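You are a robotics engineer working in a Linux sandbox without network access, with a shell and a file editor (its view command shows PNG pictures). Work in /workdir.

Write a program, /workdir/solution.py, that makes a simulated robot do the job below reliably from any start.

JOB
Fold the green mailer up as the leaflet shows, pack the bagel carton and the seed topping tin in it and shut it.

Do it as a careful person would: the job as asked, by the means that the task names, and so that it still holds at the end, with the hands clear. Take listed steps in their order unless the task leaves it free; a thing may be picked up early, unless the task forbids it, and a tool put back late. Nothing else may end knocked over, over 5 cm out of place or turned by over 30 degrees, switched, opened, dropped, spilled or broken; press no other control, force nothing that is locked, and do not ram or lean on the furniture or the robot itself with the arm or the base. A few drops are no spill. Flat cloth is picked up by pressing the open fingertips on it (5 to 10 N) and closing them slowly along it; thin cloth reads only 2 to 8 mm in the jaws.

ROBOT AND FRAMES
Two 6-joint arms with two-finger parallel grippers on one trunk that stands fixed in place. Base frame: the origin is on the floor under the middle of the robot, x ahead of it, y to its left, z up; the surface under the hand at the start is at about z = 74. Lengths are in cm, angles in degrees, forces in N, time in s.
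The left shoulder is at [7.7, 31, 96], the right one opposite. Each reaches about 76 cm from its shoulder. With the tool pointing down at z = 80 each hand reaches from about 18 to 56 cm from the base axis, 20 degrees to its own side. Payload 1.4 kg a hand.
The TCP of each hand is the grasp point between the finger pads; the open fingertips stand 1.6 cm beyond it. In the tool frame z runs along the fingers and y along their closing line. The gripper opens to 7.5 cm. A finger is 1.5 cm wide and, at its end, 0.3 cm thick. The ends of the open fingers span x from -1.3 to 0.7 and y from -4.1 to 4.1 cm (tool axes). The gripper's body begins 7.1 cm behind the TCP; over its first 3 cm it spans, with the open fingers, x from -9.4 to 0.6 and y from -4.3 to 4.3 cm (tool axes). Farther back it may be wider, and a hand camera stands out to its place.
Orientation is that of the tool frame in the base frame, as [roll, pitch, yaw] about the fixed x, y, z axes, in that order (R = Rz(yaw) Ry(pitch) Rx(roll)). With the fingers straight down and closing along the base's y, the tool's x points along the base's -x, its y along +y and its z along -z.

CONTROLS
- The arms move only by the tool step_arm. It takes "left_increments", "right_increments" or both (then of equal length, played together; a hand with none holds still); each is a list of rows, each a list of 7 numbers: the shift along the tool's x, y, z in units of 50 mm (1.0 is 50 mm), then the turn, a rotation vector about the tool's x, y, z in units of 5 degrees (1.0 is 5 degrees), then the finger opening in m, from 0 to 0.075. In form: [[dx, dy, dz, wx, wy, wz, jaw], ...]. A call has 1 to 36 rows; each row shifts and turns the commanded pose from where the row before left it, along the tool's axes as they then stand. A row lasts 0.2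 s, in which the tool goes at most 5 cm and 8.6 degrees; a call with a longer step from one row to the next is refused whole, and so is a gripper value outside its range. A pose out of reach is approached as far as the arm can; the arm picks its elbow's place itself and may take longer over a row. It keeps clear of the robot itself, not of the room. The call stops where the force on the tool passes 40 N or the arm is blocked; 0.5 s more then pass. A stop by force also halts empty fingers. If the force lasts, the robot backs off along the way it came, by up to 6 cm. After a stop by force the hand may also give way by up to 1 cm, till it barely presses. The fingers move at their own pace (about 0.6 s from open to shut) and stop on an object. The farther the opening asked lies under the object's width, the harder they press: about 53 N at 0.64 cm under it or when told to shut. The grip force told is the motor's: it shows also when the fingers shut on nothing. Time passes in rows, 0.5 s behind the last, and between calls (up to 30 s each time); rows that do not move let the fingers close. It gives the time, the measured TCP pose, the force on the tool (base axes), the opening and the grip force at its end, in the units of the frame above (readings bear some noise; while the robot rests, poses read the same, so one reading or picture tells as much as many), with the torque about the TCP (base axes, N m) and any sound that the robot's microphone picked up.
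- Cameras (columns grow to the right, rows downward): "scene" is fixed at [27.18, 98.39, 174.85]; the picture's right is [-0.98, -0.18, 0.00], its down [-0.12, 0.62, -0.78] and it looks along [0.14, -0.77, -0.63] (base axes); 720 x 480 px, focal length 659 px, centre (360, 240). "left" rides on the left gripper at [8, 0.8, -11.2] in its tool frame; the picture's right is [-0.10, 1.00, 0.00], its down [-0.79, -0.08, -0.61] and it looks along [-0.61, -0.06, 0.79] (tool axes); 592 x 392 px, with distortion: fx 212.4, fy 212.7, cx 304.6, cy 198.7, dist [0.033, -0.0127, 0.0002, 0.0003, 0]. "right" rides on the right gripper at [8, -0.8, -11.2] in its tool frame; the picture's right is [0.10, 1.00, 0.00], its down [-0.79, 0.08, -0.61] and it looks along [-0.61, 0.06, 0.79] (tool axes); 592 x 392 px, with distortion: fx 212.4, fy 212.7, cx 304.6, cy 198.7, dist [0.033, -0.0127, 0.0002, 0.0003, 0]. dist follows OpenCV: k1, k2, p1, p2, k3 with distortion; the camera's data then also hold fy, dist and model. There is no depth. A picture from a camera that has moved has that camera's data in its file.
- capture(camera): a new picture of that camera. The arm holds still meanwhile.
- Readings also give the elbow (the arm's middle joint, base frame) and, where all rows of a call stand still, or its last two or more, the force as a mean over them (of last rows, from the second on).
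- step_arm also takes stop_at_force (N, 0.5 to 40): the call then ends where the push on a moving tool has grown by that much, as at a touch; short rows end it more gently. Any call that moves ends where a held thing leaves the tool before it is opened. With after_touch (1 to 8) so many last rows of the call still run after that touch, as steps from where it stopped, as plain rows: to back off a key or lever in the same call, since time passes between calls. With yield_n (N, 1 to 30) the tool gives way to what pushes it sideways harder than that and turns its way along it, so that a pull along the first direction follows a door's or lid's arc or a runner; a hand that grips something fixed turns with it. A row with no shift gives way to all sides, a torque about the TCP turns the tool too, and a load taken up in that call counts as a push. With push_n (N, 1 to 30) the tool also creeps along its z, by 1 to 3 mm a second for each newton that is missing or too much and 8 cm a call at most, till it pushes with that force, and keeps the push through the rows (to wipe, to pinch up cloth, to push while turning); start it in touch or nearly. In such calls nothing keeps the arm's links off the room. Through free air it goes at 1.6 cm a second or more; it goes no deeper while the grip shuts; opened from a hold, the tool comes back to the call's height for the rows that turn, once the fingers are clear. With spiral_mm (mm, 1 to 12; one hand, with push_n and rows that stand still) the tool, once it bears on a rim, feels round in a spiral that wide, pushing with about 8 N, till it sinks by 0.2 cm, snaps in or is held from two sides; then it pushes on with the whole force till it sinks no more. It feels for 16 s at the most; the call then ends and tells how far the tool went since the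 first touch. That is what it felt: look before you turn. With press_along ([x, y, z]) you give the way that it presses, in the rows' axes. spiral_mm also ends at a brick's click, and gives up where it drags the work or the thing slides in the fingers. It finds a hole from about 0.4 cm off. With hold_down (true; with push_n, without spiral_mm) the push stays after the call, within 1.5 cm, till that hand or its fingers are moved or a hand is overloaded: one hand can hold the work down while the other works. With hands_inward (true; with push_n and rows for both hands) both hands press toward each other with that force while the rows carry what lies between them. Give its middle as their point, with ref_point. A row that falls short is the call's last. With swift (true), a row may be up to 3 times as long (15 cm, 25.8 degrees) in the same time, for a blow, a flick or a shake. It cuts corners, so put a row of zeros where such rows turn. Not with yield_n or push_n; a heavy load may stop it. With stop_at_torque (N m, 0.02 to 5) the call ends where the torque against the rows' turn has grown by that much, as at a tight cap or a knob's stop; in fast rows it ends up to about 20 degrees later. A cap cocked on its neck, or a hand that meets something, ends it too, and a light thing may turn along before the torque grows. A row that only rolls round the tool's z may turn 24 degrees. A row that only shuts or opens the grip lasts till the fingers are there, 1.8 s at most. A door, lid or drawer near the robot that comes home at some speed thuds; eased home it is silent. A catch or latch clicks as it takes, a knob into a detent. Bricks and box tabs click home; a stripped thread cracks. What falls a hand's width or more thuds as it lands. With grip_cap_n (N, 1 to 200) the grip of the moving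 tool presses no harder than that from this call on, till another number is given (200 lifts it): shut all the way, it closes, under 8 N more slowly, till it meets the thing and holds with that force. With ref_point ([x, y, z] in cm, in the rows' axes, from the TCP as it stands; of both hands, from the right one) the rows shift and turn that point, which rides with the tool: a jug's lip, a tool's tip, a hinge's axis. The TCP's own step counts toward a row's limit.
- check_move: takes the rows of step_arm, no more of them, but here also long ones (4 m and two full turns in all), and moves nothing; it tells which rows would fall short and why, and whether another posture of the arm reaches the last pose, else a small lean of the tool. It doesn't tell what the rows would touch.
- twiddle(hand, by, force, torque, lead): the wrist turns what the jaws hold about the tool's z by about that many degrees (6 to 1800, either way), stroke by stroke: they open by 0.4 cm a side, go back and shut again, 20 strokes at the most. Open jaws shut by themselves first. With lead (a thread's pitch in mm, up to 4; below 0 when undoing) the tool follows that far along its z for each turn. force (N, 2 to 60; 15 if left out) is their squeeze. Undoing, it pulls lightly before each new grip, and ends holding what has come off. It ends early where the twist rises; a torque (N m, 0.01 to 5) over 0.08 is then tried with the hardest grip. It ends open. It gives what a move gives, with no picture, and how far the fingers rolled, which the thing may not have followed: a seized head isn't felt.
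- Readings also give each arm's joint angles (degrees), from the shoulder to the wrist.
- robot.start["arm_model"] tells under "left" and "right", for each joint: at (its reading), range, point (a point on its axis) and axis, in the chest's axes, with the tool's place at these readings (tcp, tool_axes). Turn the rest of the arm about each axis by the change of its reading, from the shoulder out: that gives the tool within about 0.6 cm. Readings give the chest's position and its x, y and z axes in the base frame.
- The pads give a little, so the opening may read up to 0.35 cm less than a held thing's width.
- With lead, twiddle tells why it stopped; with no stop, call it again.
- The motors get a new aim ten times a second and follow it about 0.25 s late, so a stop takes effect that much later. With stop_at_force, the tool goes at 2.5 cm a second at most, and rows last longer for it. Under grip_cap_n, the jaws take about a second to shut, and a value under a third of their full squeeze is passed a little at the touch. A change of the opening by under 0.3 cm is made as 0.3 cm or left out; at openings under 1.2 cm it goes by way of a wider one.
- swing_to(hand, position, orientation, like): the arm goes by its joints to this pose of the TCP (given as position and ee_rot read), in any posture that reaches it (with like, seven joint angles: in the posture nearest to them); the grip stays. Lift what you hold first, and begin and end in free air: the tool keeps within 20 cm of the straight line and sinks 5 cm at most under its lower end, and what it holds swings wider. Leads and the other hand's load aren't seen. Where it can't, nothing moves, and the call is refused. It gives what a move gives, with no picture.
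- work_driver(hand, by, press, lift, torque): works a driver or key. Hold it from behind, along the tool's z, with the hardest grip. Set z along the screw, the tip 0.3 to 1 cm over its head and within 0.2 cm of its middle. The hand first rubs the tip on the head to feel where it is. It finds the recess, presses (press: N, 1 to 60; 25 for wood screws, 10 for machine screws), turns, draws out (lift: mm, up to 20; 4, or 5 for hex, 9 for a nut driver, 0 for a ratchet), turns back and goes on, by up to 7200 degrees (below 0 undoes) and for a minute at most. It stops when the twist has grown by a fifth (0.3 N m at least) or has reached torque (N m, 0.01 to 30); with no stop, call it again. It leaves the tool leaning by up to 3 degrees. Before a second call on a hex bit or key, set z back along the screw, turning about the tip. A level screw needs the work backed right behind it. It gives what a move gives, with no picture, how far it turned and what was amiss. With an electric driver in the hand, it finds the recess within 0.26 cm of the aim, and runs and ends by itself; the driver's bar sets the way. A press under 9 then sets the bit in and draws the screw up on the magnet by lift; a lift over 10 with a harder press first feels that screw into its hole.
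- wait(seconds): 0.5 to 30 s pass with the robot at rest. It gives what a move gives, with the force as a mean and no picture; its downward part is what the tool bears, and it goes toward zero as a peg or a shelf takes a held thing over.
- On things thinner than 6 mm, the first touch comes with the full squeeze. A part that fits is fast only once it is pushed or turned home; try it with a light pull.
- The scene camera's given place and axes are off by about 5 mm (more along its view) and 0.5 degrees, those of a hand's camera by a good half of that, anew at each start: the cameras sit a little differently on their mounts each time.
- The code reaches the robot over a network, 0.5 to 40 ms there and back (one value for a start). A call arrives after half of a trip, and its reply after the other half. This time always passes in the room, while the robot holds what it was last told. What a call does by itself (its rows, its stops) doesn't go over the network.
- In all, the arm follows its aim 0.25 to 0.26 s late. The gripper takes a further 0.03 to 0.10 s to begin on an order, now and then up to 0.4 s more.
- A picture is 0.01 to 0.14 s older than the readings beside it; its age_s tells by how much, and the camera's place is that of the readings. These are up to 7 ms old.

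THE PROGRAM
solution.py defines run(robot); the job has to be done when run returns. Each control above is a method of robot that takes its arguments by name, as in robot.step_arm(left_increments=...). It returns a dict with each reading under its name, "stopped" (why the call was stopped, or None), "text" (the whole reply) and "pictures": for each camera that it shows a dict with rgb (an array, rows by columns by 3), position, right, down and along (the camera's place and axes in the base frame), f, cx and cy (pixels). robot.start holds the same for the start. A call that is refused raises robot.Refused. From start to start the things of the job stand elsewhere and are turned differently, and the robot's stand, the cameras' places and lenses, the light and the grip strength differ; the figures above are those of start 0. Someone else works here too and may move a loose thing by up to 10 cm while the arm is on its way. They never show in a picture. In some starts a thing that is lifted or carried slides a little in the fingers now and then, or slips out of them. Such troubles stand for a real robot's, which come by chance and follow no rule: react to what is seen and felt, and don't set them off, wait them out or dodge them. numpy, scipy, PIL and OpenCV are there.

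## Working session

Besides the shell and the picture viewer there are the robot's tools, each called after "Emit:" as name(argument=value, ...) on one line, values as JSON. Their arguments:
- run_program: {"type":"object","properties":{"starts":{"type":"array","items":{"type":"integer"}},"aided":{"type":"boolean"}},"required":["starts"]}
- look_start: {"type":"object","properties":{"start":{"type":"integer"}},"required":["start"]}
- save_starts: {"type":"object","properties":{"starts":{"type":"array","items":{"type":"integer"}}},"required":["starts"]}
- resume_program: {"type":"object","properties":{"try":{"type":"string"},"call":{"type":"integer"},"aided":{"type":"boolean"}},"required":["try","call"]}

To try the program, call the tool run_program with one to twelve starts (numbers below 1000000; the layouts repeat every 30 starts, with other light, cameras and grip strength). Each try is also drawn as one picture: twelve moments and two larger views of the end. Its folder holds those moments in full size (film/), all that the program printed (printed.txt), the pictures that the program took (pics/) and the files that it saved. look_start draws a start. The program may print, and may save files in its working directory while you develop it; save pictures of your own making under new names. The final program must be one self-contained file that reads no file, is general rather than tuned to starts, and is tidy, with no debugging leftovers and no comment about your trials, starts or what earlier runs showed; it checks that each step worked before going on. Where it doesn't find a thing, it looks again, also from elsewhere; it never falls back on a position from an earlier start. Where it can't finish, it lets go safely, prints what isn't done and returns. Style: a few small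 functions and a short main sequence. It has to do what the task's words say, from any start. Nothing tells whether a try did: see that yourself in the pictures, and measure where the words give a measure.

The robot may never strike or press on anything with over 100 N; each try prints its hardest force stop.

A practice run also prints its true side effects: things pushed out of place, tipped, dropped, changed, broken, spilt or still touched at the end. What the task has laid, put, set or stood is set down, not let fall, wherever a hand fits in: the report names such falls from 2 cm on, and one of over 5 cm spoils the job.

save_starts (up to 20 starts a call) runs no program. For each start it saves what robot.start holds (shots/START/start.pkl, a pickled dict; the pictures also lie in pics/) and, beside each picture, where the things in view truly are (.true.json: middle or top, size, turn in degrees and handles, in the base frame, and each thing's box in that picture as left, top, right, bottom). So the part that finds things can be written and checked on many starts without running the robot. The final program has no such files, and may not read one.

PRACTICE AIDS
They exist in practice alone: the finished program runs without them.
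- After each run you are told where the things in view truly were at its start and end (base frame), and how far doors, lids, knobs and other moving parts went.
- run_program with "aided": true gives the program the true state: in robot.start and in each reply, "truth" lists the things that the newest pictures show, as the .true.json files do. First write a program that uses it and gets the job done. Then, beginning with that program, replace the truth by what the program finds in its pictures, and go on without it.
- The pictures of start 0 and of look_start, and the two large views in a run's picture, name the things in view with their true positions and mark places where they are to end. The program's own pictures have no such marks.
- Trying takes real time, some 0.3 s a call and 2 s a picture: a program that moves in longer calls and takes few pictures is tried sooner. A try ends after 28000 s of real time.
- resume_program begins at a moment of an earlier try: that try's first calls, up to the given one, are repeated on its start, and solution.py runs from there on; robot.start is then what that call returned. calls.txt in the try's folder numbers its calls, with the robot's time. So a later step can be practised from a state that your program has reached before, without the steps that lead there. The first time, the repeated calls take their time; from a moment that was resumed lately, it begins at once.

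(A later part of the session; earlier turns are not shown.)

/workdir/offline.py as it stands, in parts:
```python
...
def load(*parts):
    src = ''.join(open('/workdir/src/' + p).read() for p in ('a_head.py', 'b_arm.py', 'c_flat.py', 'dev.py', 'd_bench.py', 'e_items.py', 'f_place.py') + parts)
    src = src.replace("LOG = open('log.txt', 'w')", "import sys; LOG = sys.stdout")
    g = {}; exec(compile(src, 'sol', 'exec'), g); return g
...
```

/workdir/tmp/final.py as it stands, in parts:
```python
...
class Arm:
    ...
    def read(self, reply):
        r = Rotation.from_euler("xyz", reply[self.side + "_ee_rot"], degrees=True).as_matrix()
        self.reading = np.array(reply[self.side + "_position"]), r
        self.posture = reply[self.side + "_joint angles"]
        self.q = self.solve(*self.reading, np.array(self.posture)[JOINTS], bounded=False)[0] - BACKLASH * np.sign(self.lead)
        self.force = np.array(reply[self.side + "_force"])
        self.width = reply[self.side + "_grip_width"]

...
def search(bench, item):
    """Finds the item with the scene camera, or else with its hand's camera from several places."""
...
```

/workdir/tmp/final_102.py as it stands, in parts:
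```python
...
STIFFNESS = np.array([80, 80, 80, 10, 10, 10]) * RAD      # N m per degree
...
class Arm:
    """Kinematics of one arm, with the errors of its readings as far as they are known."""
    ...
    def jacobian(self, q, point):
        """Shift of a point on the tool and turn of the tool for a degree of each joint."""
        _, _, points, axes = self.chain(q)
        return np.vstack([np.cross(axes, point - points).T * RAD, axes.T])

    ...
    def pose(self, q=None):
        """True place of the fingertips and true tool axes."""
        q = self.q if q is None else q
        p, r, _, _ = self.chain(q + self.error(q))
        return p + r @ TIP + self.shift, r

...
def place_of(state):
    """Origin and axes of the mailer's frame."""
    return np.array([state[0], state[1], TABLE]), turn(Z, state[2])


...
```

```bash
cd /workdir && awk '/STAGE front/{p=1} p' runs/103_start109/log.txt | tail -32 | cut -c1-170
```

```text
145  L(-2.4 6.2 10.0) e(-0.4 -0.2 0.1) F(-7 -1 -1) j7.0/0 rbe=90  
146  L(-2.6 6.3 0.1) e(-0.6 -0.1 -0.2) F(2 2 18) j7.0/0 rbe=89  
147  R(7.1 -8.5 4.0) e(0.1 0.2 0.0) F(-0 -1 -6) j0.0/44 fw=59  
148  R(7.0 -6.7 4.7) e(0.0 0.5 0.2) F(1 -10 -0) j0.0/44 fw=77  
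   more (-0.0 -0.8 -0.2)
149  R(7.1 -6.2 4.7) e(0.1 -0.5 -0.2) F(-1 -10 -0) j0.0/44 fw=83  
   more (-0.1 -0.0 0.0)
150  R(7.0 -4.6 4.6) e(0.0 -0.2 -0.1) F(-1 -8 2) j0.0/44 fw=104  
   more (-0.2 0.3 0.2)
151  R(7.0 -3.3 4.1) e(0.0 -0.1 -0.1) F(0 -10 2) j0.0/44 fw=121  
   more (-0.3 0.4 0.3)
152  R(7.1 -2.4 3.4) e(0.1 -0.1 -0.0) F(-2 -13 5) j0.0/44 fw=136 lfe=-2 rfe=-2  
   more (-0.3 0.6 0.3)
153  R(7.0 -2.1 3.0) e(0.0 -0.6 0.5) F(-2 -13 12) j0.0/44 fw=141 lfe=-12 rfe=-12  
   more (-0.4 1.6 -0.5)
154  R(7.0 -2.0 2.9) e(0.0 -0.5 0.4) F(0 -13 10) j0.0/44 fw=144 lfe=-18 rfe=-18  
   more (-0.4 2.3 -1.2)
155  R(7.0 -1.9 2.8) e(0.0 -0.5 0.4) F(2 -9 11) j0.0/44 lfe=-20 rfe=-20  
   more (-0.5 3.1 -1.8)
156  R(7.0 -1.8 2.6) e(0.0 -0.7 0.8) F(1 -10 14) j0.0/44 fw=146 lfe=-26 rfe=-26  
   more (-0.5 4.1 -2.9)
157  R(7.0 -1.7 2.5) e(-0.0 -0.6 0.6) F(1 -13 13) j0.0/44 fw=148 lfe=-30 rfe=-30  
   more (-0.4 5.0 -3.9)
158  R(7.0 -1.7 2.4) e(-0.0 -0.6 0.6) F(0 -13 14) j0.0/44 fw=149 lfe=-35 rfe=-35  
   more (-0.4 5.9 -4.7)
159  R(7.0 -8.4 8.6) e(-0.0 0.4 0.1) F(-0 4 -2) j0.0/44 fw=84 lfe=-14 rfe=-14  
160  R(7.0 -8.4 10.4) e(0.0 0.0 -0.2) F(-1 0 -4) j0.0/44   
161  R(13.4 -13.4 13.9) e(-0.0 0.1 -0.1) F(-2 -1 -3) j7.0/0   
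162  L(-2.7 6.3 9.2) e(-0.1 0.0 0.1) F(1 1 -4) j7.0/0   
163  L(-14.9 12.1 14.0) e(-0.2 0.1 0.0) F(6 4 -0) j7.0/0   
  SEE (39.2 2.8 -47.8) err (0.03 -0.07 0.20) 652 front=84/84 lfe=-18/-14 rfe=-18/-14 
STAGE end 166
```

Emit:
resume_program(try="102_start109", call=188, aided=true)

```text
start 109: the program ran to its end; ended at 249 s after 0 calls; force stops 0; side effects: post box is still touched; post box back is still touched; picture: runs/105_start109/film.png
truly, at the start (base frame, cm): green mailer middle [47.1, -4.1, 74.1], turned -139.0 degrees; bagel carton middle [39.6, 23.3, 75.1], turned 93.0 degrees; green mailer inside top [47.3, -4.4, 74.3], turned -139.0 degrees; seed topping tin middle [36.5, -30.5, 74.8], turned -178.0 degrees; green mailer right inner wall middle [32.5, -16.9, 74.1], turned to 0.0 degrees (shut 90.0, open 0.0); green mailer right wall top middle [35.1, -14.7, 74.1], turned to 0.0 degrees (shut 90.0, open 0.0); green mailer right outer wall middle [37.7, -12.4, 74.1], turned to -0.0 degrees (shut 90.0, open 0.0); green mailer right front ear middle [32.7, -5.2, 74.1], turned to -0.0 degrees (shut 90.0, open 0.0); green mailer right back ear middle [44.1, -18.2, 74.1], turned to 0.0 degrees (shut 90.0, open 0.0); green mailer front wall middle [41.3, 2.5, 74.1], turned to 0.0 degrees (shut 90.0, open 0.0); green mailer right lid wing middle [50.7, -24.2, 74.1], turned to 0.0 degrees (shut 90.0, open 0.0); green mailer back wall middle [52.9, -10.8, 74.1], turned to -0.0 degrees (shut 90.0, open 0.0); green mailer left front ear middle [50.0, 10.0, 74.1], turned to -0.0 degrees (shut 90.0, open 0.0); green mailer lid middle [58.6, -17.3, 74.1], turned to -0.0 degrees (shut 90.0, open 0.0); green mailer left outer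 wall middle [56.5, 4.1, 74.1], turned to -0.0 degrees (shut 90.0, open 0.0); green mailer left back ear middle [61.4, -3.1, 74.1], turned to 0.0 degrees (shut 90.0, open 0.0)
truly, at the end (base frame, cm): green mailer middle [38.3, 2.7, 74.1], turned -48.0 degrees; bagel carton middle [39.8, 37.9, 75.1], turned 180.0 degrees; green mailer inside top [38.6, 2.9, 74.3], turned -48.0 degrees; seed topping tin middle [36.6, -33.8, 74.8], turned 176.0 degrees; green mailer back wall middle [44.8, 8.6, 74.1], turned to -0.0 degrees (shut 90.0, open 0.0); green mailer right front ear middle [42.0, -9.3, 77.2], turned to -18.3 degrees (shut 90.0, open 0.0); green mailer left back ear middle [38.6, 15.1, 76.7], turned to 90.4 degrees (shut 90.0, open 0.0); green mailer front wall middle [35.0, -0.3, 77.0], turned to 112.0 degrees (shut 90.0, open 0.0); green mailer right outer wall middle [46.7, -6.6, 74.2], turned to 0.0 degrees (shut 90.0, open 0.0); green mailer lid middle [51.1, 14.4, 74.2], turned to 0.5 degrees (shut 90.0, open 0.0); green mailer right back ear middle [50.7, 1.9, 76.7], turned to 89.2 degrees (shut 90.0, open 0.0); green mailer right wall top middle [49.0, -9.1, 74.2], turned to 0.1 degrees (shut 90.0, open 0.0); green mailer left outer wall middle [29.8, 11.9, 74.2], turned to 0.0 degrees (shut 90.0, open 0.0); green mailer left lid wing middle [44.1, 22.2, 74.2], turned to 0.0 degrees (shut 90.0, open 0.0); green mailer right inner wall middle [51.3, -11.7, 74.2], turned to 0.0 degrees (shut 90.0, open 0.0); green mailer left front ear middle [26.7, 7.5, 77.2], turned to -18.3 degrees (shut 90.0, open 0.0)
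truly, parts that move: green mailer right inner wall turns from 90 (shut) to 0 (open) degrees: 0 at the start, 0 to 0 on the way, 0 at the end; green mailer right wall top turns from 90 (shut) to 0 (open) degrees: 0 at the start, 0 to 0.1 on the way, 0.1 at the end; green mailer right outer wall turns from 90 (shut) to 0 (open) degrees: -0 at the start, -0 to -0 on the way, 0 at the end; green mailer right front ear turns from 90 (shut) to 0 (open) degrees: -0 at the start, -42.8 to -0 on the way, -18.3 at the end; green mailer right back ear turns from 90 (shut) to 0 (open) degrees: 0 at the start, 0 to 172 on the way, 89.2 at the end; green mailer front wall turns from 90 (shut) to 0 (open) degrees: 0 at the start, 0 to 151 on the way, 112 at the end; green mailer right lid wing turns from 90 (shut) to 0 (open) degrees: 0 at the start, 0 to 0.1 on the way, 0 at the end; green mailer back wall turns from 90 (shut) to 0 (open) degrees: -0 at the start, -13.7 to 0.4 on the way, -0 at the end
None
left_position [41.16, 9.37, 75.43]
left_ee_rot [-177.3, 21.5, 138.4]
left_force [1.8, -1.1, 18.2]
right_position [38.76, -4.54, 82.09]
right_ee_rot [-151.0, 10.6, -49.4]
right_force [0.8, 4.2, 15.5]
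right_grip_width 0.0
right_joint angles [40.0, 20.4, 0.0, 126.0, 4.3, 80.4, -85.4]
[('', [38.3, 2.7, 74.1]), ('right front ear', -18.3), ('left back ear', 90.4), ('front wall', 112.0), ('right back ear', 89.2), ('left front ear', -18.3)]
```

Emit:
resume_program(try="102_start109", call=187, aided=true)

```text
start 109: the program ran to its end; ended at 249 s after 0 calls; force stops 0; side effects: post box is still touched; post box front is still touched; post box back is still touched; picture: runs/106_start109/film.png
truly, at the start (base frame, cm): green mailer middle [47.1, -4.1, 74.1], turned -139.0 degrees; bagel carton middle [39.6, 23.3, 75.1], turned 93.0 degrees; green mailer inside top [47.3, -4.4, 74.3], turned -139.0 degrees; seed topping tin middle [36.5, -30.5, 74.8], turned -178.0 degrees; green mailer right inner wall middle [32.5, -16.9, 74.1], turned to 0.0 degrees (shut 90.0, open 0.0); green mailer right wall top middle [35.1, -14.7, 74.1], turned to 0.0 degrees (shut 90.0, open 0.0); green mailer right outer wall middle [37.7, -12.4, 74.1], turned to -0.0 degrees (shut 90.0, open 0.0); green mailer right front ear middle [32.7, -5.2, 74.1], turned to -0.0 degrees (shut 90.0, open 0.0); green mailer right back ear middle [44.1, -18.2, 74.1], turned to 0.0 degrees (shut 90.0, open 0.0); green mailer front wall middle [41.3, 2.5, 74.1], turned to 0.0 degrees (shut 90.0, open 0.0); green mailer right lid wing middle [50.7, -24.2, 74.1], turned to 0.0 degrees (shut 90.0, open 0.0); green mailer back wall middle [52.9, -10.8, 74.1], turned to -0.0 degrees (shut 90.0, open 0.0); green mailer left front ear middle [50.0, 10.0, 74.1], turned to -0.0 degrees (shut 90.0, open 0.0); green mailer lid middle [58.6, -17.3, 74.1], turned to -0.0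 degrees (shut 90.0, open 0.0); green mailer left outer wall middle [56.5, 4.1, 74.1], turned to -0.0 degrees (shut 90.0, open 0.0); green mailer left back ear middle [61.4, -3.1, 74.1], turned to 0.0 degrees (shut 90.0, open 0.0)
truly, at the end (base frame, cm): green mailer middle [38.3, 2.7, 74.1], turned -48.0 degrees; bagel carton middle [39.8, 37.9, 75.1], turned 180.0 degrees; green mailer inside top [38.6, 2.9, 74.3], turned -48.0 degrees; seed topping tin middle [36.6, -33.8, 74.8], turned 176.0 degrees; green mailer back wall middle [44.8, 8.6, 74.1], turned to -0.0 degrees (shut 90.0, open 0.0); green mailer right front ear middle [42.0, -9.3, 77.2], turned to -18.3 degrees (shut 90.0, open 0.0); green mailer left back ear middle [38.6, 15.1, 76.7], turned to 90.4 degrees (shut 90.0, open 0.0); green mailer front wall middle [34.9, -0.3, 77.0], turned to 111.8 degrees (shut 90.0, open 0.0); green mailer right outer wall middle [46.7, -6.6, 74.2], turned to 0.0 degrees (shut 90.0, open 0.0); green mailer lid middle [51.1, 14.4, 74.2], turned to 0.5 degrees (shut 90.0, open 0.0); green mailer right back ear middle [50.7, 1.9, 76.7], turned to 89.2 degrees (shut 90.0, open 0.0); green mailer right wall top middle [49.0, -9.1, 74.2], turned to 0.1 degrees (shut 90.0, open 0.0); green mailer left outer wall middle [29.8, 11.9, 74.2], turned to 0.0 degrees (shut 90.0, open 0.0); green mailer left lid wing middle [44.1, 22.2, 74.2], turned to 0.0 degrees (shut 90.0, open 0.0); green mailer right inner wall middle [51.3, -11.7, 74.2], turned to 0.0 degrees (shut 90.0, open 0.0); green mailer left front ear middle [26.7, 7.5, 77.2], turned to -18.3 degrees (shut 90.0, open 0.0)
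truly, parts that move: green mailer right inner wall turns from 90 (shut) to 0 (open) degrees: 0 at the start, 0 to 0 on the way, 0 at the end; green mailer right wall top turns from 90 (shut) to 0 (open) degrees: 0 at the start, 0 to 0.1 on the way, 0.1 at the end; green mailer right outer wall turns from 90 (shut) to 0 (open) degrees: -0 at the start, -0 to -0 on the way, 0 at the end; green mailer right front ear turns from 90 (shut) to 0 (open) degrees: -0 at the start, -42.8 to -0 on the way, -18.3 at the end; green mailer right back ear turns from 90 (shut) to 0 (open) degrees: 0 at the start, 0 to 172 on the way, 89.2 at the end; green mailer front wall turns from 90 (shut) to 0 (open) degrees: 0 at the start, 0 to 151 on the way, 111.8 at the end; green mailer right lid wing turns from 90 (shut) to 0 (open) degrees: 0 at the start, 0 to 0.1 on the way, 0 at the end; green mailer back wall turns from 90 (shut) to 0 (open) degrees: -0 at the start, -13.7 to 0.4 on the way, -0 at the end
None
left_position [41.16, 9.37, 75.43]
left_ee_rot [-177.3, 21.5, 138.4]
left_force [1.8, -1.0, 18.3]
right_position [38.73, -4.56, 82.08]
right_ee_rot [-151.1, 10.7, -49.4]
right_force [1.0, 4.4, 15.5]
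right_grip_width 0.0
right_joint angles [40.0, 20.4, 0.0, 126.0, 4.4, 80.4, -85.3]
[('', [38.3, 2.7, 74.1]), ('right front ear', -18.3), ('left back ear', 90.4), ('front wall', 111.8), ('right back ear', 89.2), ('left front ear', -18.3)]
```

```bash
cd /workdir && python3 - <<'EOF'
import glob,re
# the crease push in all logged runs: max wall angle, the last lag, calls in the push
for f in sorted(glob.glob('runs/10[01]_*/log.txt')):
    t=open(f).read(); t=t[t.index('STAGE front'):t.index('STAGE rfe')].split('\n')
    out=[]
    for i,l in enumerate(t):
        if l.startswith('   more'):
            p=t[i-1]; fw=re.search(r'fw=(\d+)',p); bw=re.search(r'bw=(-?\d+)',p); F=re.search(r'F\((.*?)\)',p)[1].split()
            out.append((fw[1] if fw else '=')+('b'+bw[1] if bw else '')+'/%d'%round(sum(float(x)**2 for x in F)**.5))
    sees=[re.search(r'front=(\S+)',l)[1] for l in t if 'front=' in l]
    print(f[9:16],' '.join(out[2:]),sees[-1], len(sees))
EOF
```

```text
start60 80/11 81/10 88/7 105/9 120/10 136/10 141/19 143/13 144/13 147/21 149/18 150/18 84/84 3
start61 88/5 105/9 120/10 135/7 140/16 143/16 145/13 148/19 150/19 156/16 86/85 3
start62 86/6 105/8 122/14 136/12 141/15 143/19 145/16 147/19 149/23 152/17 85/84 3
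start63 86/9 111/9 114/6 110/4 107/9 114/13 124/7 136/11 =/10 =/5 142/14 144/13 146/15 149/14 152/15 159/14 89/88 4
start64 106/7 121/11 135/14 141/17 143/17 145/12 148/21 149/21 152/17 86/84 3
start65 89/11 106/8 120/9 136/13 141/17 144/13 145/13 148/22 150/18 152/20 85/84 3
start66 89/7 105/10 122/6 136/10 141/17 143/14 144/15 148/21 150/22 155/17 86/85 3
start67 104/8 121/7 136/10 141/16 143/14 144/16 146/19 149/24 151/16 84/84 3
start68 89/6 113/11 114/10 =/4 123/7 135/10 141/18 143/15 144/16 147/22 150/20 155/19 86/85 3
start69 104/5 122/11 136/11 141/19 142/13 144/13 147/21 149/19 152/19 85/84 3
start70 84/7 104/10 121/10 135/14 140/15 143/17 144/17 147/21 148/19 151/18 85/84 3
start71 89/9 108/7 124/10 136/12 142/17 144/16 146/16 149/21 152/21 158/15 87/86 3
start72 86/8 107/9 122/8 136/13 142/14 143/13 145/14 148/22 150/19 154/16 86/85 3
start73 83/11 106/4 122/9 136/13 142/16 144/18 146/16 148/22 151/21 155/16 86/85 3
start74 104/8 123/11 135/14 141/18 143/14 144/15 147/23 149/20 152/18 85/84 3
start75 85/12 104/10 121/5 136/11 141/17 144/17 145/12 148/26 150/21 155/17 85/85 3
start76 105/10 121/8 136/10 142/17 144/15 =/14 148/20 150/21 155/16 86/85 3
start77 90/2 105/9 122/13 136/9 142/19 144/18 145/13 148/21 149/17 153/15 85/84 3
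```

Emit:
resume_program(try="102_start109", call=180, aided=true)

```text
start 109: the program ran to its end; ended at 243 s after 0 calls; force stops 0; side effects: post box is still touched; post box front is still touched; post box back is still touched; picture: runs/107_start109/film.png
truly, at the start (base frame, cm): green mailer middle [47.1, -4.1, 74.1], turned -139.0 degrees; bagel carton middle [39.6, 23.3, 75.1], turned 93.0 degrees; green mailer inside top [47.3, -4.4, 74.3], turned -139.0 degrees; seed topping tin middle [36.5, -30.5, 74.8], turned -178.0 degrees; green mailer right inner wall middle [32.5, -16.9, 74.1], turned to 0.0 degrees (shut 90.0, open 0.0); green mailer right wall top middle [35.1, -14.7, 74.1], turned to 0.0 degrees (shut 90.0, open 0.0); green mailer right outer wall middle [37.7, -12.4, 74.1], turned to -0.0 degrees (shut 90.0, open 0.0); green mailer right front ear middle [32.7, -5.2, 74.1], turned to -0.0 degrees (shut 90.0, open 0.0); green mailer right back ear middle [44.1, -18.2, 74.1], turned to 0.0 degrees (shut 90.0, open 0.0); green mailer front wall middle [41.3, 2.5, 74.1], turned to 0.0 degrees (shut 90.0, open 0.0); green mailer right lid wing middle [50.7, -24.2, 74.1], turned to 0.0 degrees (shut 90.0, open 0.0); green mailer back wall middle [52.9, -10.8, 74.1], turned to -0.0 degrees (shut 90.0, open 0.0); green mailer left front ear middle [50.0, 10.0, 74.1], turned to -0.0 degrees (shut 90.0, open 0.0); green mailer lid middle [58.6, -17.3, 74.1], turned to -0.0 degrees (shut 90.0, open 0.0); green mailer left outer wall middle [56.5, 4.1, 74.1], turned to -0.0 degrees (shut 90.0, open 0.0); green mailer left back ear middle [61.4, -3.1, 74.1], turned to 0.0 degrees (shut 90.0, open 0.0)
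truly, at the end (base frame, cm): green mailer middle [38.3, 2.7, 74.1], turned -48.0 degrees; bagel carton middle [39.8, 37.9, 75.1], turned 180.0 degrees; green mailer inside top [38.6, 2.9, 74.3], turned -48.0 degrees; seed topping tin middle [36.6, -33.8, 74.8], turned 176.0 degrees; green mailer back wall middle [44.8, 8.6, 74.1], turned to -0.0 degrees (shut 90.0, open 0.0); green mailer right front ear middle [41.6, -9.6, 77.3], turned to -18.3 degrees (shut 90.0, open 0.0); green mailer left back ear middle [38.6, 15.1, 76.7], turned to 90.4 degrees (shut 90.0, open 0.0); green mailer front wall middle [34.6, -0.7, 77.2], turned to 101.6 degrees (shut 90.0, open 0.0); green mailer right outer wall middle [46.7, -6.6, 74.2], turned to 0.0 degrees (shut 90.0, open 0.0); green mailer lid middle [51.1, 14.4, 74.2], turned to 0.5 degrees (shut 90.0, open 0.0); green mailer right back ear middle [50.7, 1.9, 76.7], turned to 89.2 degrees (shut 90.0, open 0.0); green mailer left outer wall middle [29.8, 11.9, 74.2], turned to 0.0 degrees (shut 90.0, open 0.0); green mailer right wall top middle [49.0, -9.1, 74.2], turned to 0.1 degrees (shut 90.0, open 0.0); green mailer left lid wing middle [44.1, 22.2, 74.2], turned to 0.0 degrees (shut 90.0, open 0.0); green mailer right inner wall middle [51.3, -11.7, 74.2], turned to 0.0 degrees (shut 90.0, open 0.0); green mailer left wall top middle [27.5, 14.5, 74.2], turned to 0.2 degrees (shut 90.0, open 0.0)
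truly, parts that move: green mailer right inner wall turns from 90 (shut) to 0 (open) degrees: 0 at the start, 0 to 0 on the way, 0 at the end; green mailer right wall top turns from 90 (shut) to 0 (open) degrees: 0 at the start, 0 to 0.1 on the way, 0.1 at the end; green mailer right outer wall turns from 90 (shut) to 0 (open) degrees: -0 at the start, -0 to -0 on the way, 0 at the end; green mailer right front ear turns from 90 (shut) to 0 (open) degrees: -0 at the start, -42.8 to -0 on the way, -18.3 at the end; green mailer right back ear turns from 90 (shut) to 0 (open) degrees: 0 at the start, 0 to 172 on the way, 89.2 at the end; green mailer front wall turns from 90 (shut) to 0 (open) degrees: 0 at the start, 0 to 151 on the way, 101.6 at the end; green mailer right lid wing turns from 90 (shut) to 0 (open) degrees: 0 at the start, 0 to 0.1 on the way, 0 at the end; green mailer back wall turns from 90 (shut) to 0 (open) degrees: -0 at the start, -13.7 to 0.4 on the way, -0 at the end
None
left_position [41.15, 9.39, 75.44]
left_ee_rot [-177.4, 21.5, 138.4]
left_force [1.9, -1.5, 17.7]
right_position [38.12, -4.8, 83.2]
right_ee_rot [-145.5, 1.7, -49.6]
right_force [-2.8, -4.0, 1.6]
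right_grip_width 0.0
right_joint angles [44.7, 17.0, 0.0, 132.7, -4.2, 91.0, -85.5]
[('', [38.3, 2.7, 74.1]), ('right front ear', -18.3), ('left back ear', 90.4), ('front wall', 101.6), ('right back ear', 89.2)]
```

```bash
cd /workdir && python3 - <<'EOF'
import pickle
s=pickle.load(open('shots/0/start.pkl','rb')); print(s['arm_model']['right']['range'])
EOF
awk '/STAGE front/{p=1} /STAGE rfe/{p=0} p' runs/101_start68/log.txt | sed -n 18,34p | cut -c1-150
```

```text
[[-148.0, 173.0], [-88.0, 118.0], [0.0, 0.0], [2.0, 175.0], [-88.0, 88.0], [2.0, 178.0], [-118.0, 118.0]]
141  R(7.0 -6.8 4.5) e(0.0 0.4 -0.1) F(2 -10 -0) j0.0/44 fw=76  
   more (-0.0 -0.6 0.1)
142  R(6.9 -6.4 4.3) e(-0.1 -0.8 -0.6) F(-2 -12 3) j0.0/44 fw=80  
   more (0.1 0.5 1.0)
143  R(7.0 -5.8 4.6) e(-0.0 -0.1 -0.3) F(-1 -5 -4) j0.0/44 fw=89  
   more (0.1 0.7 1.4)
144  R(7.0 -3.8 5.0) e(-0.0 0.6 0.4) F(-2 -11 2) j0.0/44 fw=113  
   more (0.2 -0.2 0.9)
145  R(7.0 -3.6 5.1) e(-0.0 0.8 0.4) F(-1 -10 1) j0.0/44 fw=114  
   more (0.2 -1.4 0.2)
146  R(7.0 -3.7 5.1) e(-0.0 0.7 0.4) F(-0 -2 3) j0.0/44   
   more (0.2 -2.5 -0.4)
147  R(7.1 -3.3 4.2) e(0.1 -0.1 0.0) F(-2 -5 4) j0.0/44 fw=123  
   more (0.1 -2.4 -0.4)
148  R(7.1 -2.8 3.4) e(0.1 -0.6 -0.1) F(-3 -8 6) j0.0/44 fw=135 lfe=-2 rfe=-2  
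   more (-0.0 -1.5 -0.3)
149  R(7.1 -2.4 3.0) e(0.1 -1.0 0.6) F(-3 -12 13) j0.0/44 fw=141 lfe=-11 rfe=-11  
```

```bash
cd /workdir && cat > solution.py <<'EOF'
def run(robot):
    s = robot.start
    print([l for l in s['text'].split('\n') if not l.startswith(('left', 'chest', 'right_ft', 'right_elbow', 'right_grip', 'truth'))])
EOF
sed -n 128,160p runs/102_start109/calls.txt | awk '{printf "%s:%s:%s ", $1,$2,substr($4,1,3)}'
```

```text
128:171.5:ste 129:171.5:cap 130:171.6:cap 131:173.1:ste 132:175.5:ste 133:177.1:ste 134:178.8:ste 135:178.9:cap 136:178.9:cap 137:179.0:cap 138:182.8:ste 139:185.6:ste 140:188.8:ste 141:191.5:ste 142:193.3:ste 143:196.1:ste 144:197.0:ste 145:198.4:ste 146:200.3:ste 147:201.5:ste 148:203.0:ste 149:203.1:cap 150:203.2:cap 151:203.2:cap 152:205.1:ste 153:207.8:ste 154:212.8:ste 155:213.6:ste 156:214.3:ste 157:215.1:ste 158:215.9:ste 159:216.6:ste 160:217.4:ste 
```

Emit:
resume_program(try="102_start109", call=179)

```text
start 109: the program ran to its end; ended at 242 s after 0 calls; force stops 0; side effects: post box is still touched; post box front is still touched; post box back is still touched; picture: runs/108_start109/film.png
truly, at the start (base frame, cm): green mailer middle [47.1, -4.1, 74.1], turned -139.0 degrees; bagel carton middle [39.6, 23.3, 75.1], turned 93.0 degrees; green mailer inside top [47.3, -4.4, 74.3], turned -139.0 degrees; seed topping tin middle [36.5, -30.5, 74.8], turned -178.0 degrees; green mailer right inner wall middle [32.5, -16.9, 74.1], turned to 0.0 degrees (shut 90.0, open 0.0); green mailer right wall top middle [35.1, -14.7, 74.1], turned to 0.0 degrees (shut 90.0, open 0.0); green mailer right outer wall middle [37.7, -12.4, 74.1], turned to -0.0 degrees (shut 90.0, open 0.0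); green mailer right front ear middle [32.7, -5.2, 74.1], turned to -0.0 degrees (shut 90.0, open 0.0); green mailer right back ear middle [44.1, -18.2, 74.1], turned to 0.0 degrees (shut 90.0, open 0.0); green mailer front wall middle [41.3, 2.5, 74.1], turned to 0.0 degrees (shut 90.0, open 0.0); green mailer right lid wing middle [50.7, -24.2, 74.1], turned to 0.0 degrees (shut 90.0, open 0.0); green mailer back wall middle [52.9, -10.8, 74.1], turned to -0.0 degrees (shut 90.0, open 0.0); green mailer left front ear middle [50.0, 10.0, 74.1], turned to -0.0 degrees (shut 90.0, open 0.0); green mailer lid middle [58.6, -17.3, 74.1], turned to -0.0 degrees (shut 90.0, open 0.0); green mailer left outer wall middle [56.5, 4.1, 74.1], turned to -0.0 degrees (shut 90.0, open 0.0); green mailer left back ear middle [61.4, -3.1, 74.1], turned to 0.0 degrees (shut 90.0, open 0.0)
truly, at the end (base frame, cm): green mailer middle [38.3, 2.7, 74.1], turned -48.0 degrees; bagel carton middle [39.8, 37.9, 75.1], turned 180.0 degrees; green mailer inside top [38.6, 2.9, 74.3], turned -48.0 degrees; seed topping tin middle [36.6, -33.8, 74.8], turned 176.0 degrees; green mailer back wall middle [44.8, 8.6, 74.1], turned to -0.0 degrees (shut 90.0, open 0.0); green mailer right front ear middle [41.0, -10.2, 77.1], turned to -18.3 degrees (shut 90.0, open 0.0); green mailer left back ear middle [38.6, 15.1, 76.7], turned to 90.4 degrees (shut 90.0, open 0.0); green mailer front wall middle [33.9, -1.3, 77.3], turned to 86.4 degrees (shut 90.0, open 0.0); green mailer right outer wall middle [46.7, -6.6, 74.2], turned to 0.0 degrees (shut 90.0, open 0.0); green mailer lid middle [51.1, 14.4, 74.2], turned to 0.5 degrees (shut 90.0, open 0.0); green mailer right back ear middle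 [50.7, 1.9, 76.7], turned to 89.2 degrees (shut 90.0, open 0.0); green mailer left outer wall middle [29.8, 11.9, 74.2], turned to 0.0 degrees (shut 90.0, open 0.0); green mailer right wall top middle [49.0, -9.1, 74.2], turned to 0.1 degrees (shut 90.0, open 0.0); green mailer left lid wing middle [44.1, 22.2, 74.2], turned to 0.0 degrees (shut 90.0, open 0.0); green mailer left wall top middle [27.5, 14.5, 74.2], turned to 0.2 degrees (shut 90.0, open 0.0); green mailer right inner wall middle [51.3, -11.7, 74.2], turned to 0.0 degrees (shut 90.0, open 0.0)
truly, parts that move: green mailer right inner wall turns from 90 (shut) to 0 (open) degrees: 0 at the start, 0 to 0 on the way, 0 at the end; green mailer right wall top turns from 90 (shut) to 0 (open) degrees: 0 at the start, 0 to 0.1 on the way, 0.1 at the end; green mailer right outer wall turns from 90 (shut) to 0 (open) degrees: -0 at the start, -0 to -0 on the way, 0 at the end; green mailer right front ear turns from 90 (shut) to 0 (open) degrees: -0 at the start, -42.8 to -0 on the way, -18.3 at the end; green mailer right back ear turns from 90 (shut) to 0 (open) degrees: 0 at the start, 0 to 172 on the way, 89.2 at the end; green mailer front wall turns from 90 (shut) to 0 (open) degrees: 0 at the start, 0 to 151 on the way, 86.4 at the end; green mailer right lid wing turns from 90 (shut) to 0 (open) degrees: 0 at the start, 0 to 0.1 on the way, 0 at the end; green mailer back wall turns from 90 (shut) to 0 (open) degrees: -0 at the start, -13.7 to 0.4 on the way, -0 at the end
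['time_s: 242.1', 'right_position: [36.92, -6.06, 82.5]', 'right_ee_rot: [-146.0, 1.3, -49.8]', 'right_force: [-1.6, -2.3, -2.4]', 'right_joint angles: [44.8, 15.5, 0.0, 136.8, -6.3, 91.5, -85.5]', "right joints allow a turn about the tool's z of: [210.0, -30.0]"]
```

```bash
cd /workdir && python3 - <<'EOF'
import pickle, numpy as np
from scipy.spatial.transform import Rotation as R
np.set_printoptions(precision=1,suppress=True)
d=pickle.load(open('runs/103_start109/dev.pkl','rb'))
for n in (147,148,149,150,151,152,153,158):
    a=d['states'][n]['arms'][1]
    print(n,'read',a['reading'][0],R.from_matrix(a['reading'][1]).as_euler('xyz',degrees=True),'cmd',a['command'][0],R.from_matrix(a['command'][1]).as_euler('xyz',degrees=True), d['states'][n]['bench']['state'][:3])
print(a['offset'])
EOF
```

```text
147 read [36.3 -7.3 80.8] [-151.5    0.9  -50.4] cmd [38.2 -5.2 83.3] [-144.7    1.5  -49.2] [ 39.3   2.8 -47.9]
148 read [37.5 -6.1 81.5] [-150.8    1.4  -50.9] cmd [39.3 -4.  83.4] [-144.7    2.2  -49.6] [ 39.3   2.8 -47.9]
149 read [38.2 -5.8 81.4] [-153.1    6.1  -50.6] cmd [40.2 -3.7 83. ] [-146.9    6.8  -48.2] [ 39.3   2.8 -47.9]
150 read [39.4 -4.9 81.4] [-152.4    9.5  -50.1] cmd [41.3 -2.9 82.8] [-146.6   10.3  -47.2] [ 39.3   2.8 -47.9]
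151 read [40.5 -4.1 80.9] [-152.4   13.5  -49.8] cmd [41.9 -2.6 81.8] [-147.9   13.9  -46.9] [ 39.3   2.8 -47.9]
152 read [41.3 -3.6 80.1] [-152.9   17.1  -49.5] cmd [42.2 -2.5 80.3] [-149.8   17.6  -47.2] [ 39.3   2.8 -47.9]
153 read [41.6 -3.5 79.6] [-153.7   21.   -49.7] cmd [42.6 -2.4 78.9] [-150.5   21.2  -47.3] [ 39.3   2.8 -47.9]
158 read [41.8 -3.1 79. ] [-153.8   21.1  -49.4] cmd [42.6 -1.7 77.6] [-149.9   20.2  -46.1] [ 39.3   2.8 -47.9]
[-0.4 -1.   0.6  4.7 -0.5 -3.4]
```

```bash
cd /workdir && python3 - <<'EOF'
import glob,re, numpy as np
for stage,nxt in (('front','rfe'),('shut','end')):
    L=[];A=[]
    for f in sorted(glob.glob('runs/09[2-5]_*/log.txt')+glob.glob('runs/10[01]_*/log.txt')):
        t=open(f).read()
        if 'STAGE '+stage not in t: continue
        t=t[t.index('STAGE '+stage):]; t=t[:t.index('STAGE '+nxt)] if 'STAGE '+nxt in t else t
        t=t.split('\n'); m=0;mm=0
        for i,l in enumerate(t):
            if l.startswith('   more'):
                e=re.search(r'e\((.*?)\)',t[i-1])
                if e: m=max(m,np.linalg.norm([float(x) for x in e[1].split()])); mm=max(mm,np.linalg.norm([float(x) for x in l.split('(')[1].strip(')').split()]))
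        L.append((round(float(m),1),round(float(mm)),f[5:16]))
        A.append('>'.join(re.search(r'front=(\S+)',l)[1] for l in t[2:] if 'front=' in l))
    L.sort(); print(stage,[x[0] for x in L], L[-6:])
    if stage=='front': print(A)
EOF
```

```text
front [1.0, 1.0, 1.0, 1.0, 1.0, 1.0, 1.1, 1.1, 1.1, 1.1, 1.1, 1.1, 1.1, 1.1, 1.1, 1.1, 1.1, 1.1, 1.1, 1.1, 1.1, 1.1, 1.1, 1.1, 1.1, 1.1, 1.1, 1.1, 1.1, 1.1, 1.1, 1.3, 1.7, 1.8, 2.0, 2.1] [(1.1, 10, '101_start75'), (1.3, 9, '101_start68'), (1.7, 10, '100_start63'), (1.8, 7, '094_start24'), (2.0, 8, '095_start28'), (2.1, 11, '095_start12')]
['27/27>27/27>85/85', '-0/11>9/11>29/29>86/85', '25/26>85/84', '26/26>26/26>85/84', '26/26>84/84', '85/84', '26/26>83/83', '26/27>85/84', '25/26>85/84', '27/26>84/84', '26/26>85/84', '26/26>85/85', '28/28>28/64>65/64>84/83', '27/27>84/83', '27/27>86/85', '27/27>62/62>84/84', '26/26>86/84', '27/26>85/84', '27/27>84/84', '27/27>86/85', '28/27>85/84', '-0/-0>27/26>89/88', '26/26>86/84', '26/26>85/84', '26/27>86/85', '27/27>84/84', '28/27>86/85', '26/26>85/84', '27/26>85/84', '26/27>87/86', '27/26>86/85', '28/28>86/85', '26/26>85/84', '27/27>85/85', '25/26>86/85', '27/26>85/84']
shut [0.4, 0.4, 0.4, 0.4, 0.4, 0.4, 0.4, 0.5, 0.5, 0.5, 0.5, 0.5, 0.5, 0.5, 0.5, 0.5, 0.6, 0.6, 0.6, 0.6, 0.6, 0.6, 0.6, 0.6, 0.6, 0.7, 0.7, 0.7, 0.7, 0.8, 0.8, 0.8, 0.8] [(0.7, 3, '101_start70'), (0.7, 4, '101_start71'), (0.8, 2, '092_start15'), (0.8, 2, '101_start73'), (0.8, 3, '100_start66'), (0.8, 3, '101_start76')]
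```

```bash
cd /workdir && for r in 095_start12 095_start28 100_start63 101_start68; do echo == $r; awk '/STAGE front/{p=1} /STAGE rfe/{p=0} p' runs/$r/log.txt | grep -v more | grep -E "R\((6|7)\.[0-9] -[0-9]|SEE" | sed -e 's/j0.0.[0-9]* //' -e 's/  */ /g' | cut -c1-105 | head -21; done
```

```text
== 095_start12
 SEE (37.3 0.0 -91.3) err (-0.05 0.02 -0.31) 586 front=0/0 
 SEE (38.4 2.8 -48.4) err (0.02 0.02 0.58) 588 front=28/28 
133 R(7.3 -8.4 4.0) e(0.3 0.3 0.1) F(0 -6 -4) fw=60 
134 R(7.3 -6.6 4.7) e(0.3 0.6 0.2) F(3 -9 -1) fw=78 
135 R(7.2 -6.7 4.7) e(0.2 0.5 0.1) F(1 2 -1) fw=77 
136 R(7.0 -6.4 4.2) e(-0.0 -0.7 -0.6) F(0 -10 -2) fw=80 
137 R(6.9 -6.3 4.3) e(-0.1 -0.6 -0.5) F(2 -0 -4) fw=81 
138 R(6.9 -5.8 4.6) e(-0.1 -0.1 -0.3) F(0 -6 -4) M(38.5 2.8 -48) fw=87 
139 R(6.8 -3.8 5.1) e(-0.2 0.6 0.4) F(-1 -9 1) fw=112 
140 R(6.8 -3.8 5.1) e(-0.2 0.6 0.4) F(-1 -0 2) 
141 R(6.7 -3.9 5.0) e(-0.3 0.5 0.3) F(0 -2 3) 
142 R(7.1 -4.4 3.7) e(0.1 -1.1 -0.5) F(-2 -7 2) 
143 R(7.2 -4.3 3.7) e(0.2 -1.0 -0.5) F(-1 -5 2) fw=113 
144 R(7.1 -4.1 3.8) e(0.1 -0.9 -0.4) F(0 -0 1) M(40.0 4.6 -44) fw=78 stopped in row 1 (right hand): the a
148 R(7.1 -3.4 4.1) e(0.0 0.6 0.3) F(1 2 -1) M(40.9 5.6 -42) fw=69 
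149 R(7.2 -3.2 4.2) e(0.1 0.8 0.4) F(1 3 -2) j5.0/0 M(42.6 7.2 -38) fw=68 
150 R(7.3 -2.9 16.0) e(0.1 0.3 -0.1) F(1 -5 -3) j5.0/0 M(43.1 7.5 -37) fw=64 
154 R(7.3 -2.7 17.1) e(0.1 0.2 0.0) F(-1 -1 -3) j5.0/0 
 SEE (43.0 7.6 -36.4) err (-0.07 0.10 0.60) 637 front=28/64 
 SEE (43.0 7.6 -36.4) err (-0.07 0.09 0.61) 660 front=65/64 
165 R(7.3 -6.9 5.2) e(0.3 1.8 1.3) F(-1 -8 0) fw=77 
== 095_start28
 SEE (37.9 0.2 -89.2) err (-0.13 0.14 -0.21) 669 front=0/0 
 SEE (39.1 3.3 -48.4) err (-0.08 0.19 0.58) 568 front=27/27 
149 R(6.9 -8.4 3.9) e(-0.1 0.2 -0.1) F(-1 -9 -1) M(39.2 3.1 -48) fw=61 
150 R(6.8 -6.9 4.5) e(-0.2 0.4 -0.0) F(-0 -9 -1) fw=77 
151 R(6.9 -6.3 4.5) e(-0.1 -0.6 -0.4) F(-2 -11 2) fw=84 
152 R(6.9 -5.7 4.8) e(-0.1 -0.1 -0.1) F(-1 -8 -2) fw=91 
153 R(7.1 -3.9 5.0) e(0.1 0.5 0.3) F(-2 -6 3) M(39.3 3.1 -48) fw=112 
154 R(7.1 -3.8 5.0) e(0.1 0.6 0.3) F(-0 1 4) 
155 R(7.0 -3.9 5.0) e(0.0 0.5 0.3) F(-0 -3 3) 
156 R(7.2 -5.0 3.1) e(0.2 -1.7 -1.1) F(-2 -8 3) fw=106 
157 R(7.0 -4.4 3.4) e(0.0 -1.2 -0.8) F(-1 -8 -1) fw=112 
158 R(7.2 -1.6 4.9) e(0.2 1.6 0.7) F(-1 -4 -2) M(39.5 3.2 -47) fw=129 
159 R(6.9 -0.5 4.2) e(-0.1 1.7 0.8) F(-2 -7 1) fw=63 
160 R(6.6 -3.3 2.7) e(-0.4 -1.1 -0.7) F(1 3 1) 
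161 R(7.1 -1.5 3.7) e(0.1 0.7 0.2) F(-1 -3 0) 
162 R(7.0 -2.8 1.3) e(0.0 -1.4 -1.2) F(-3 -7 3) 
163 R(7.3 -0.5 2.5) e(0.3 0.9 0.0) F(-1 -0 -3) 
164 R(7.0 -1.4 2.1) e(-0.0 0.0 -0.3) F(0 2 -1) 
165 R(6.8 -1.5 1.5) e(-0.2 -0.4 -0.3) F(0 -3 4) 
166 R(7.1 -8.9 8.5) e(0.1 -0.1 0.0) F(-0 3 -3) fw=62 
167 R(7.2 -9.0 10.3) e(0.1 -0.1 -0.2) F(-1 1 -5) 
== 100_start63
 SEE (38.8 0.2 -91.2) err (0.07 0.01 -0.19) 606 front=-0/0 
 SEE (38.5 0.2 -90.8) err (-0.02 0.00 0.17) 592 
 SEE (38.5 0.2 -90.8) err (-0.02 0.00 0.17) 592 front=-0/-0 
 SEE (39.2 2.9 -48.2) err (0.14 0.09 -0.22) 498 front=27/26 
174 R(6.8 -8.6 3.8) e(-0.2 0.1 -0.1) F(1 -6 -1) fw=58 
175 R(6.8 -7.0 4.5) e(-0.2 0.2 -0.0) F(-2 -10 -1) fw=75 
176 R(6.8 -6.2 4.5) e(-0.2 -0.6 -0.3) F(-2 -10 0) fw=84 
177 R(6.8 -6.0 4.6) e(-0.2 -0.3 -0.2) F(-1 -9 -1) M(39.2 2.8 -48) fw=86 
178 R(7.3 -3.8 5.1) e(0.3 0.6 0.4) F(-2 -9 1) fw=111 
179 R(7.3 -3.6 5.2) e(0.3 0.8 0.5) F(-0 -5 3) fw=114 
180 R(7.2 -4.1 4.9) e(0.2 0.3 0.2) F(1 -1 4) fw=110 
181 R(6.9 -4.8 3.4) e(-0.1 -1.5 -0.8) F(-3 -8 3) fw=107 
182 R(6.8 -4.2 3.4) e(-0.2 -1.0 -0.8) F(-2 -12 3) fw=114 
183 R(7.0 -3.3 4.0) e(0.0 -0.0 -0.2) F(-2 -5 -4) M(39.2 2.9 -48) fw=124 
184 R(7.2 -1.6 4.2) e(0.2 0.6 0.8) F(-3 -10 3) fw=136 lfe=-2 rfe=-2 
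185 R(7.1 -1.6 4.2) e(0.1 0.6 0.8) F(-3 -9 4) 
186 R(7.1 -1.6 4.2) e(0.1 0.6 0.7) F(-1 -2 4) lfe=-3 rfe=-3 
187 R(7.1 -1.3 3.6) e(0.1 0.2 1.2) F(-2 -6 12) fw=142 lfe=-13 rfe=-13 
188 R(7.1 -1.3 3.4) e(0.1 0.2 1.0) F(1 -4 12) fw=144 lfe=-20 rfe=-20 
189 R(7.1 -1.2 3.2) e(0.1 0.3 0.8) F(-0 -9 12) fw=146 lfe=-25 rfe=-25 
190 R(7.1 -1.0 3.0) e(0.1 0.1 1.1) F(1 -2 14) fw=149 lfe=-33 rfe=-33 
== 101_start68
 SEE (38.3 -0.0 -90.6) err (-0.20 0.07 0.40) 586 front=-0/0 
 SEE (38.8 2.7 -48.3) err (-0.15 0.12 -0.29) 518 front=28/27 
140 R(7.0 -8.5 3.7) e(0.0 0.2 -0.2) F(1 -7 -1) fw=59 
141 R(7.0 -6.8 4.5) e(0.0 0.4 -0.1) F(2 -10 -0) fw=76 
142 R(6.9 -6.4 4.3) e(-0.1 -0.8 -0.6) F(-2 -12 3) fw=80 
143 R(7.0 -5.8 4.6) e(-0.0 -0.1 -0.3) F(-1 -5 -4) fw=89 
144 R(7.0 -3.8 5.0) e(-0.0 0.6 0.4) F(-2 -11 2) fw=113 
145 R(7.0 -3.6 5.1) e(-0.0 0.8 0.4) F(-1 -10 1) fw=114 
146 R(7.0 -3.7 5.1) e(-0.0 0.7 0.4) F(-0 -2 3) 
147 R(7.1 -3.3 4.2) e(0.1 -0.1 0.0) F(-2 -5 4) fw=123 
148 R(7.1 -2.8 3.4) e(0.1 -0.6 -0.1) F(-3 -8 6) fw=135 lfe=-2 rfe=-2 
149 R(7.1 -2.4 3.0) e(0.1 -1.0 0.6) F(-3 -12 13) fw=141 lfe=-11 rfe=-11 
150 R(7.1 -2.4 3.0) e(0.1 -0.9 0.6) F(1 -10 11) fw=143 lfe=-17 rfe=-17 
151 R(7.1 -2.3 2.9) e(0.1 -0.8 0.5) F(-0 -11 11) fw=144 lfe=-20 rfe=-20 
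152 R(7.1 -2.1 2.7) e(0.1 -1.0 0.8) F(-1 -15 16) fw=147 lfe=-28 rfe=-28 
153 R(7.1 -2.0 2.5) e(0.1 -0.9 0.7) F(-0 -12 16) fw=150 lfe=-37 rfe=-37 
154 R(7.1 -1.8 2.2) e(0.1 -0.7 0.4) F(-0 -13 14) fw=155 lfe=-56 rfe=-56 
155 R(7.1 -8.8 8.3) e(0.1 -0.1 -0.2) F(-1 1 -1) fw=85 lfe=-28 rfe=-28 
156 R(7.0 -8.9 10.1) e(-0.0 -0.1 -0.2) F(-1 -1 -3) 
 SEE (38.8 2.7 -48.1) err (-0.14 0.14 -0.13) 591 front=86/85 lfe=-18/-28 rfe=-18/-28 
```

```bash
cd /workdir && cp tmp/final_102.py tmp/fin.py && python3 - <<'EOF'
import pickle, numpy as np, sys, re
sys.path.insert(0,'tmp'); import fin
np.set_printoptions(precision=2,suppress=True)
d=pickle.load(open('runs/101_start68/dev.pkl','rb'))
t=open('runs/101_start68/log.txt').read().split('\n')
ns=[int(t[i-1].split()[0]) for i,l in enumerate(t) if l.startswith('   more')]
for n in ns[::3]:
    a=fin.Arm.__new__(fin.Arm); a.__dict__.update(d['states'][n]['arms'][1]); ax=fin.place_of(d['states'][n]['bench']['state'])[1]
    J=a.jacobian(a.aim,a.pose(a.aim)[0])[:3]; C=J/fin.RAD/100/fin.STIFFNESS@J.T
    w,v=np.linalg.eigh(ax.T@C@ax); print(n,w,v[:,2],v[:,0])
EOF
```

```text
141 [0.08 0.53 1.1 ] [-0.01  0.86  0.52] [ 0.2   0.51 -0.84]
144 [0.1  0.56 1.13] [-0.06 -0.85 -0.53] [-0.09 -0.52  0.85]
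147 [0.11 0.58 1.14] [-0.09 -0.84 -0.53] [-0.05 -0.53  0.85]
150 [0.11 0.59 1.15] [-0.14 -0.84 -0.53] [ 0.04 -0.54  0.84]
153 [0.11 0.6  1.16] [-0.14 -0.84 -0.53] [ 0.04 -0.54  0.84]
422 [0.26 0.62 0.88] [-0.51  0.75  0.43] [ 0.29 -0.33  0.9 ]
425 [0.18 0.58 0.93] [-0.65  0.57  0.51] [ 0.18 -0.54  0.82]
428 [0.1  0.54 0.93] [-0.7   0.42  0.57] [ 0.19 -0.66  0.73]
```

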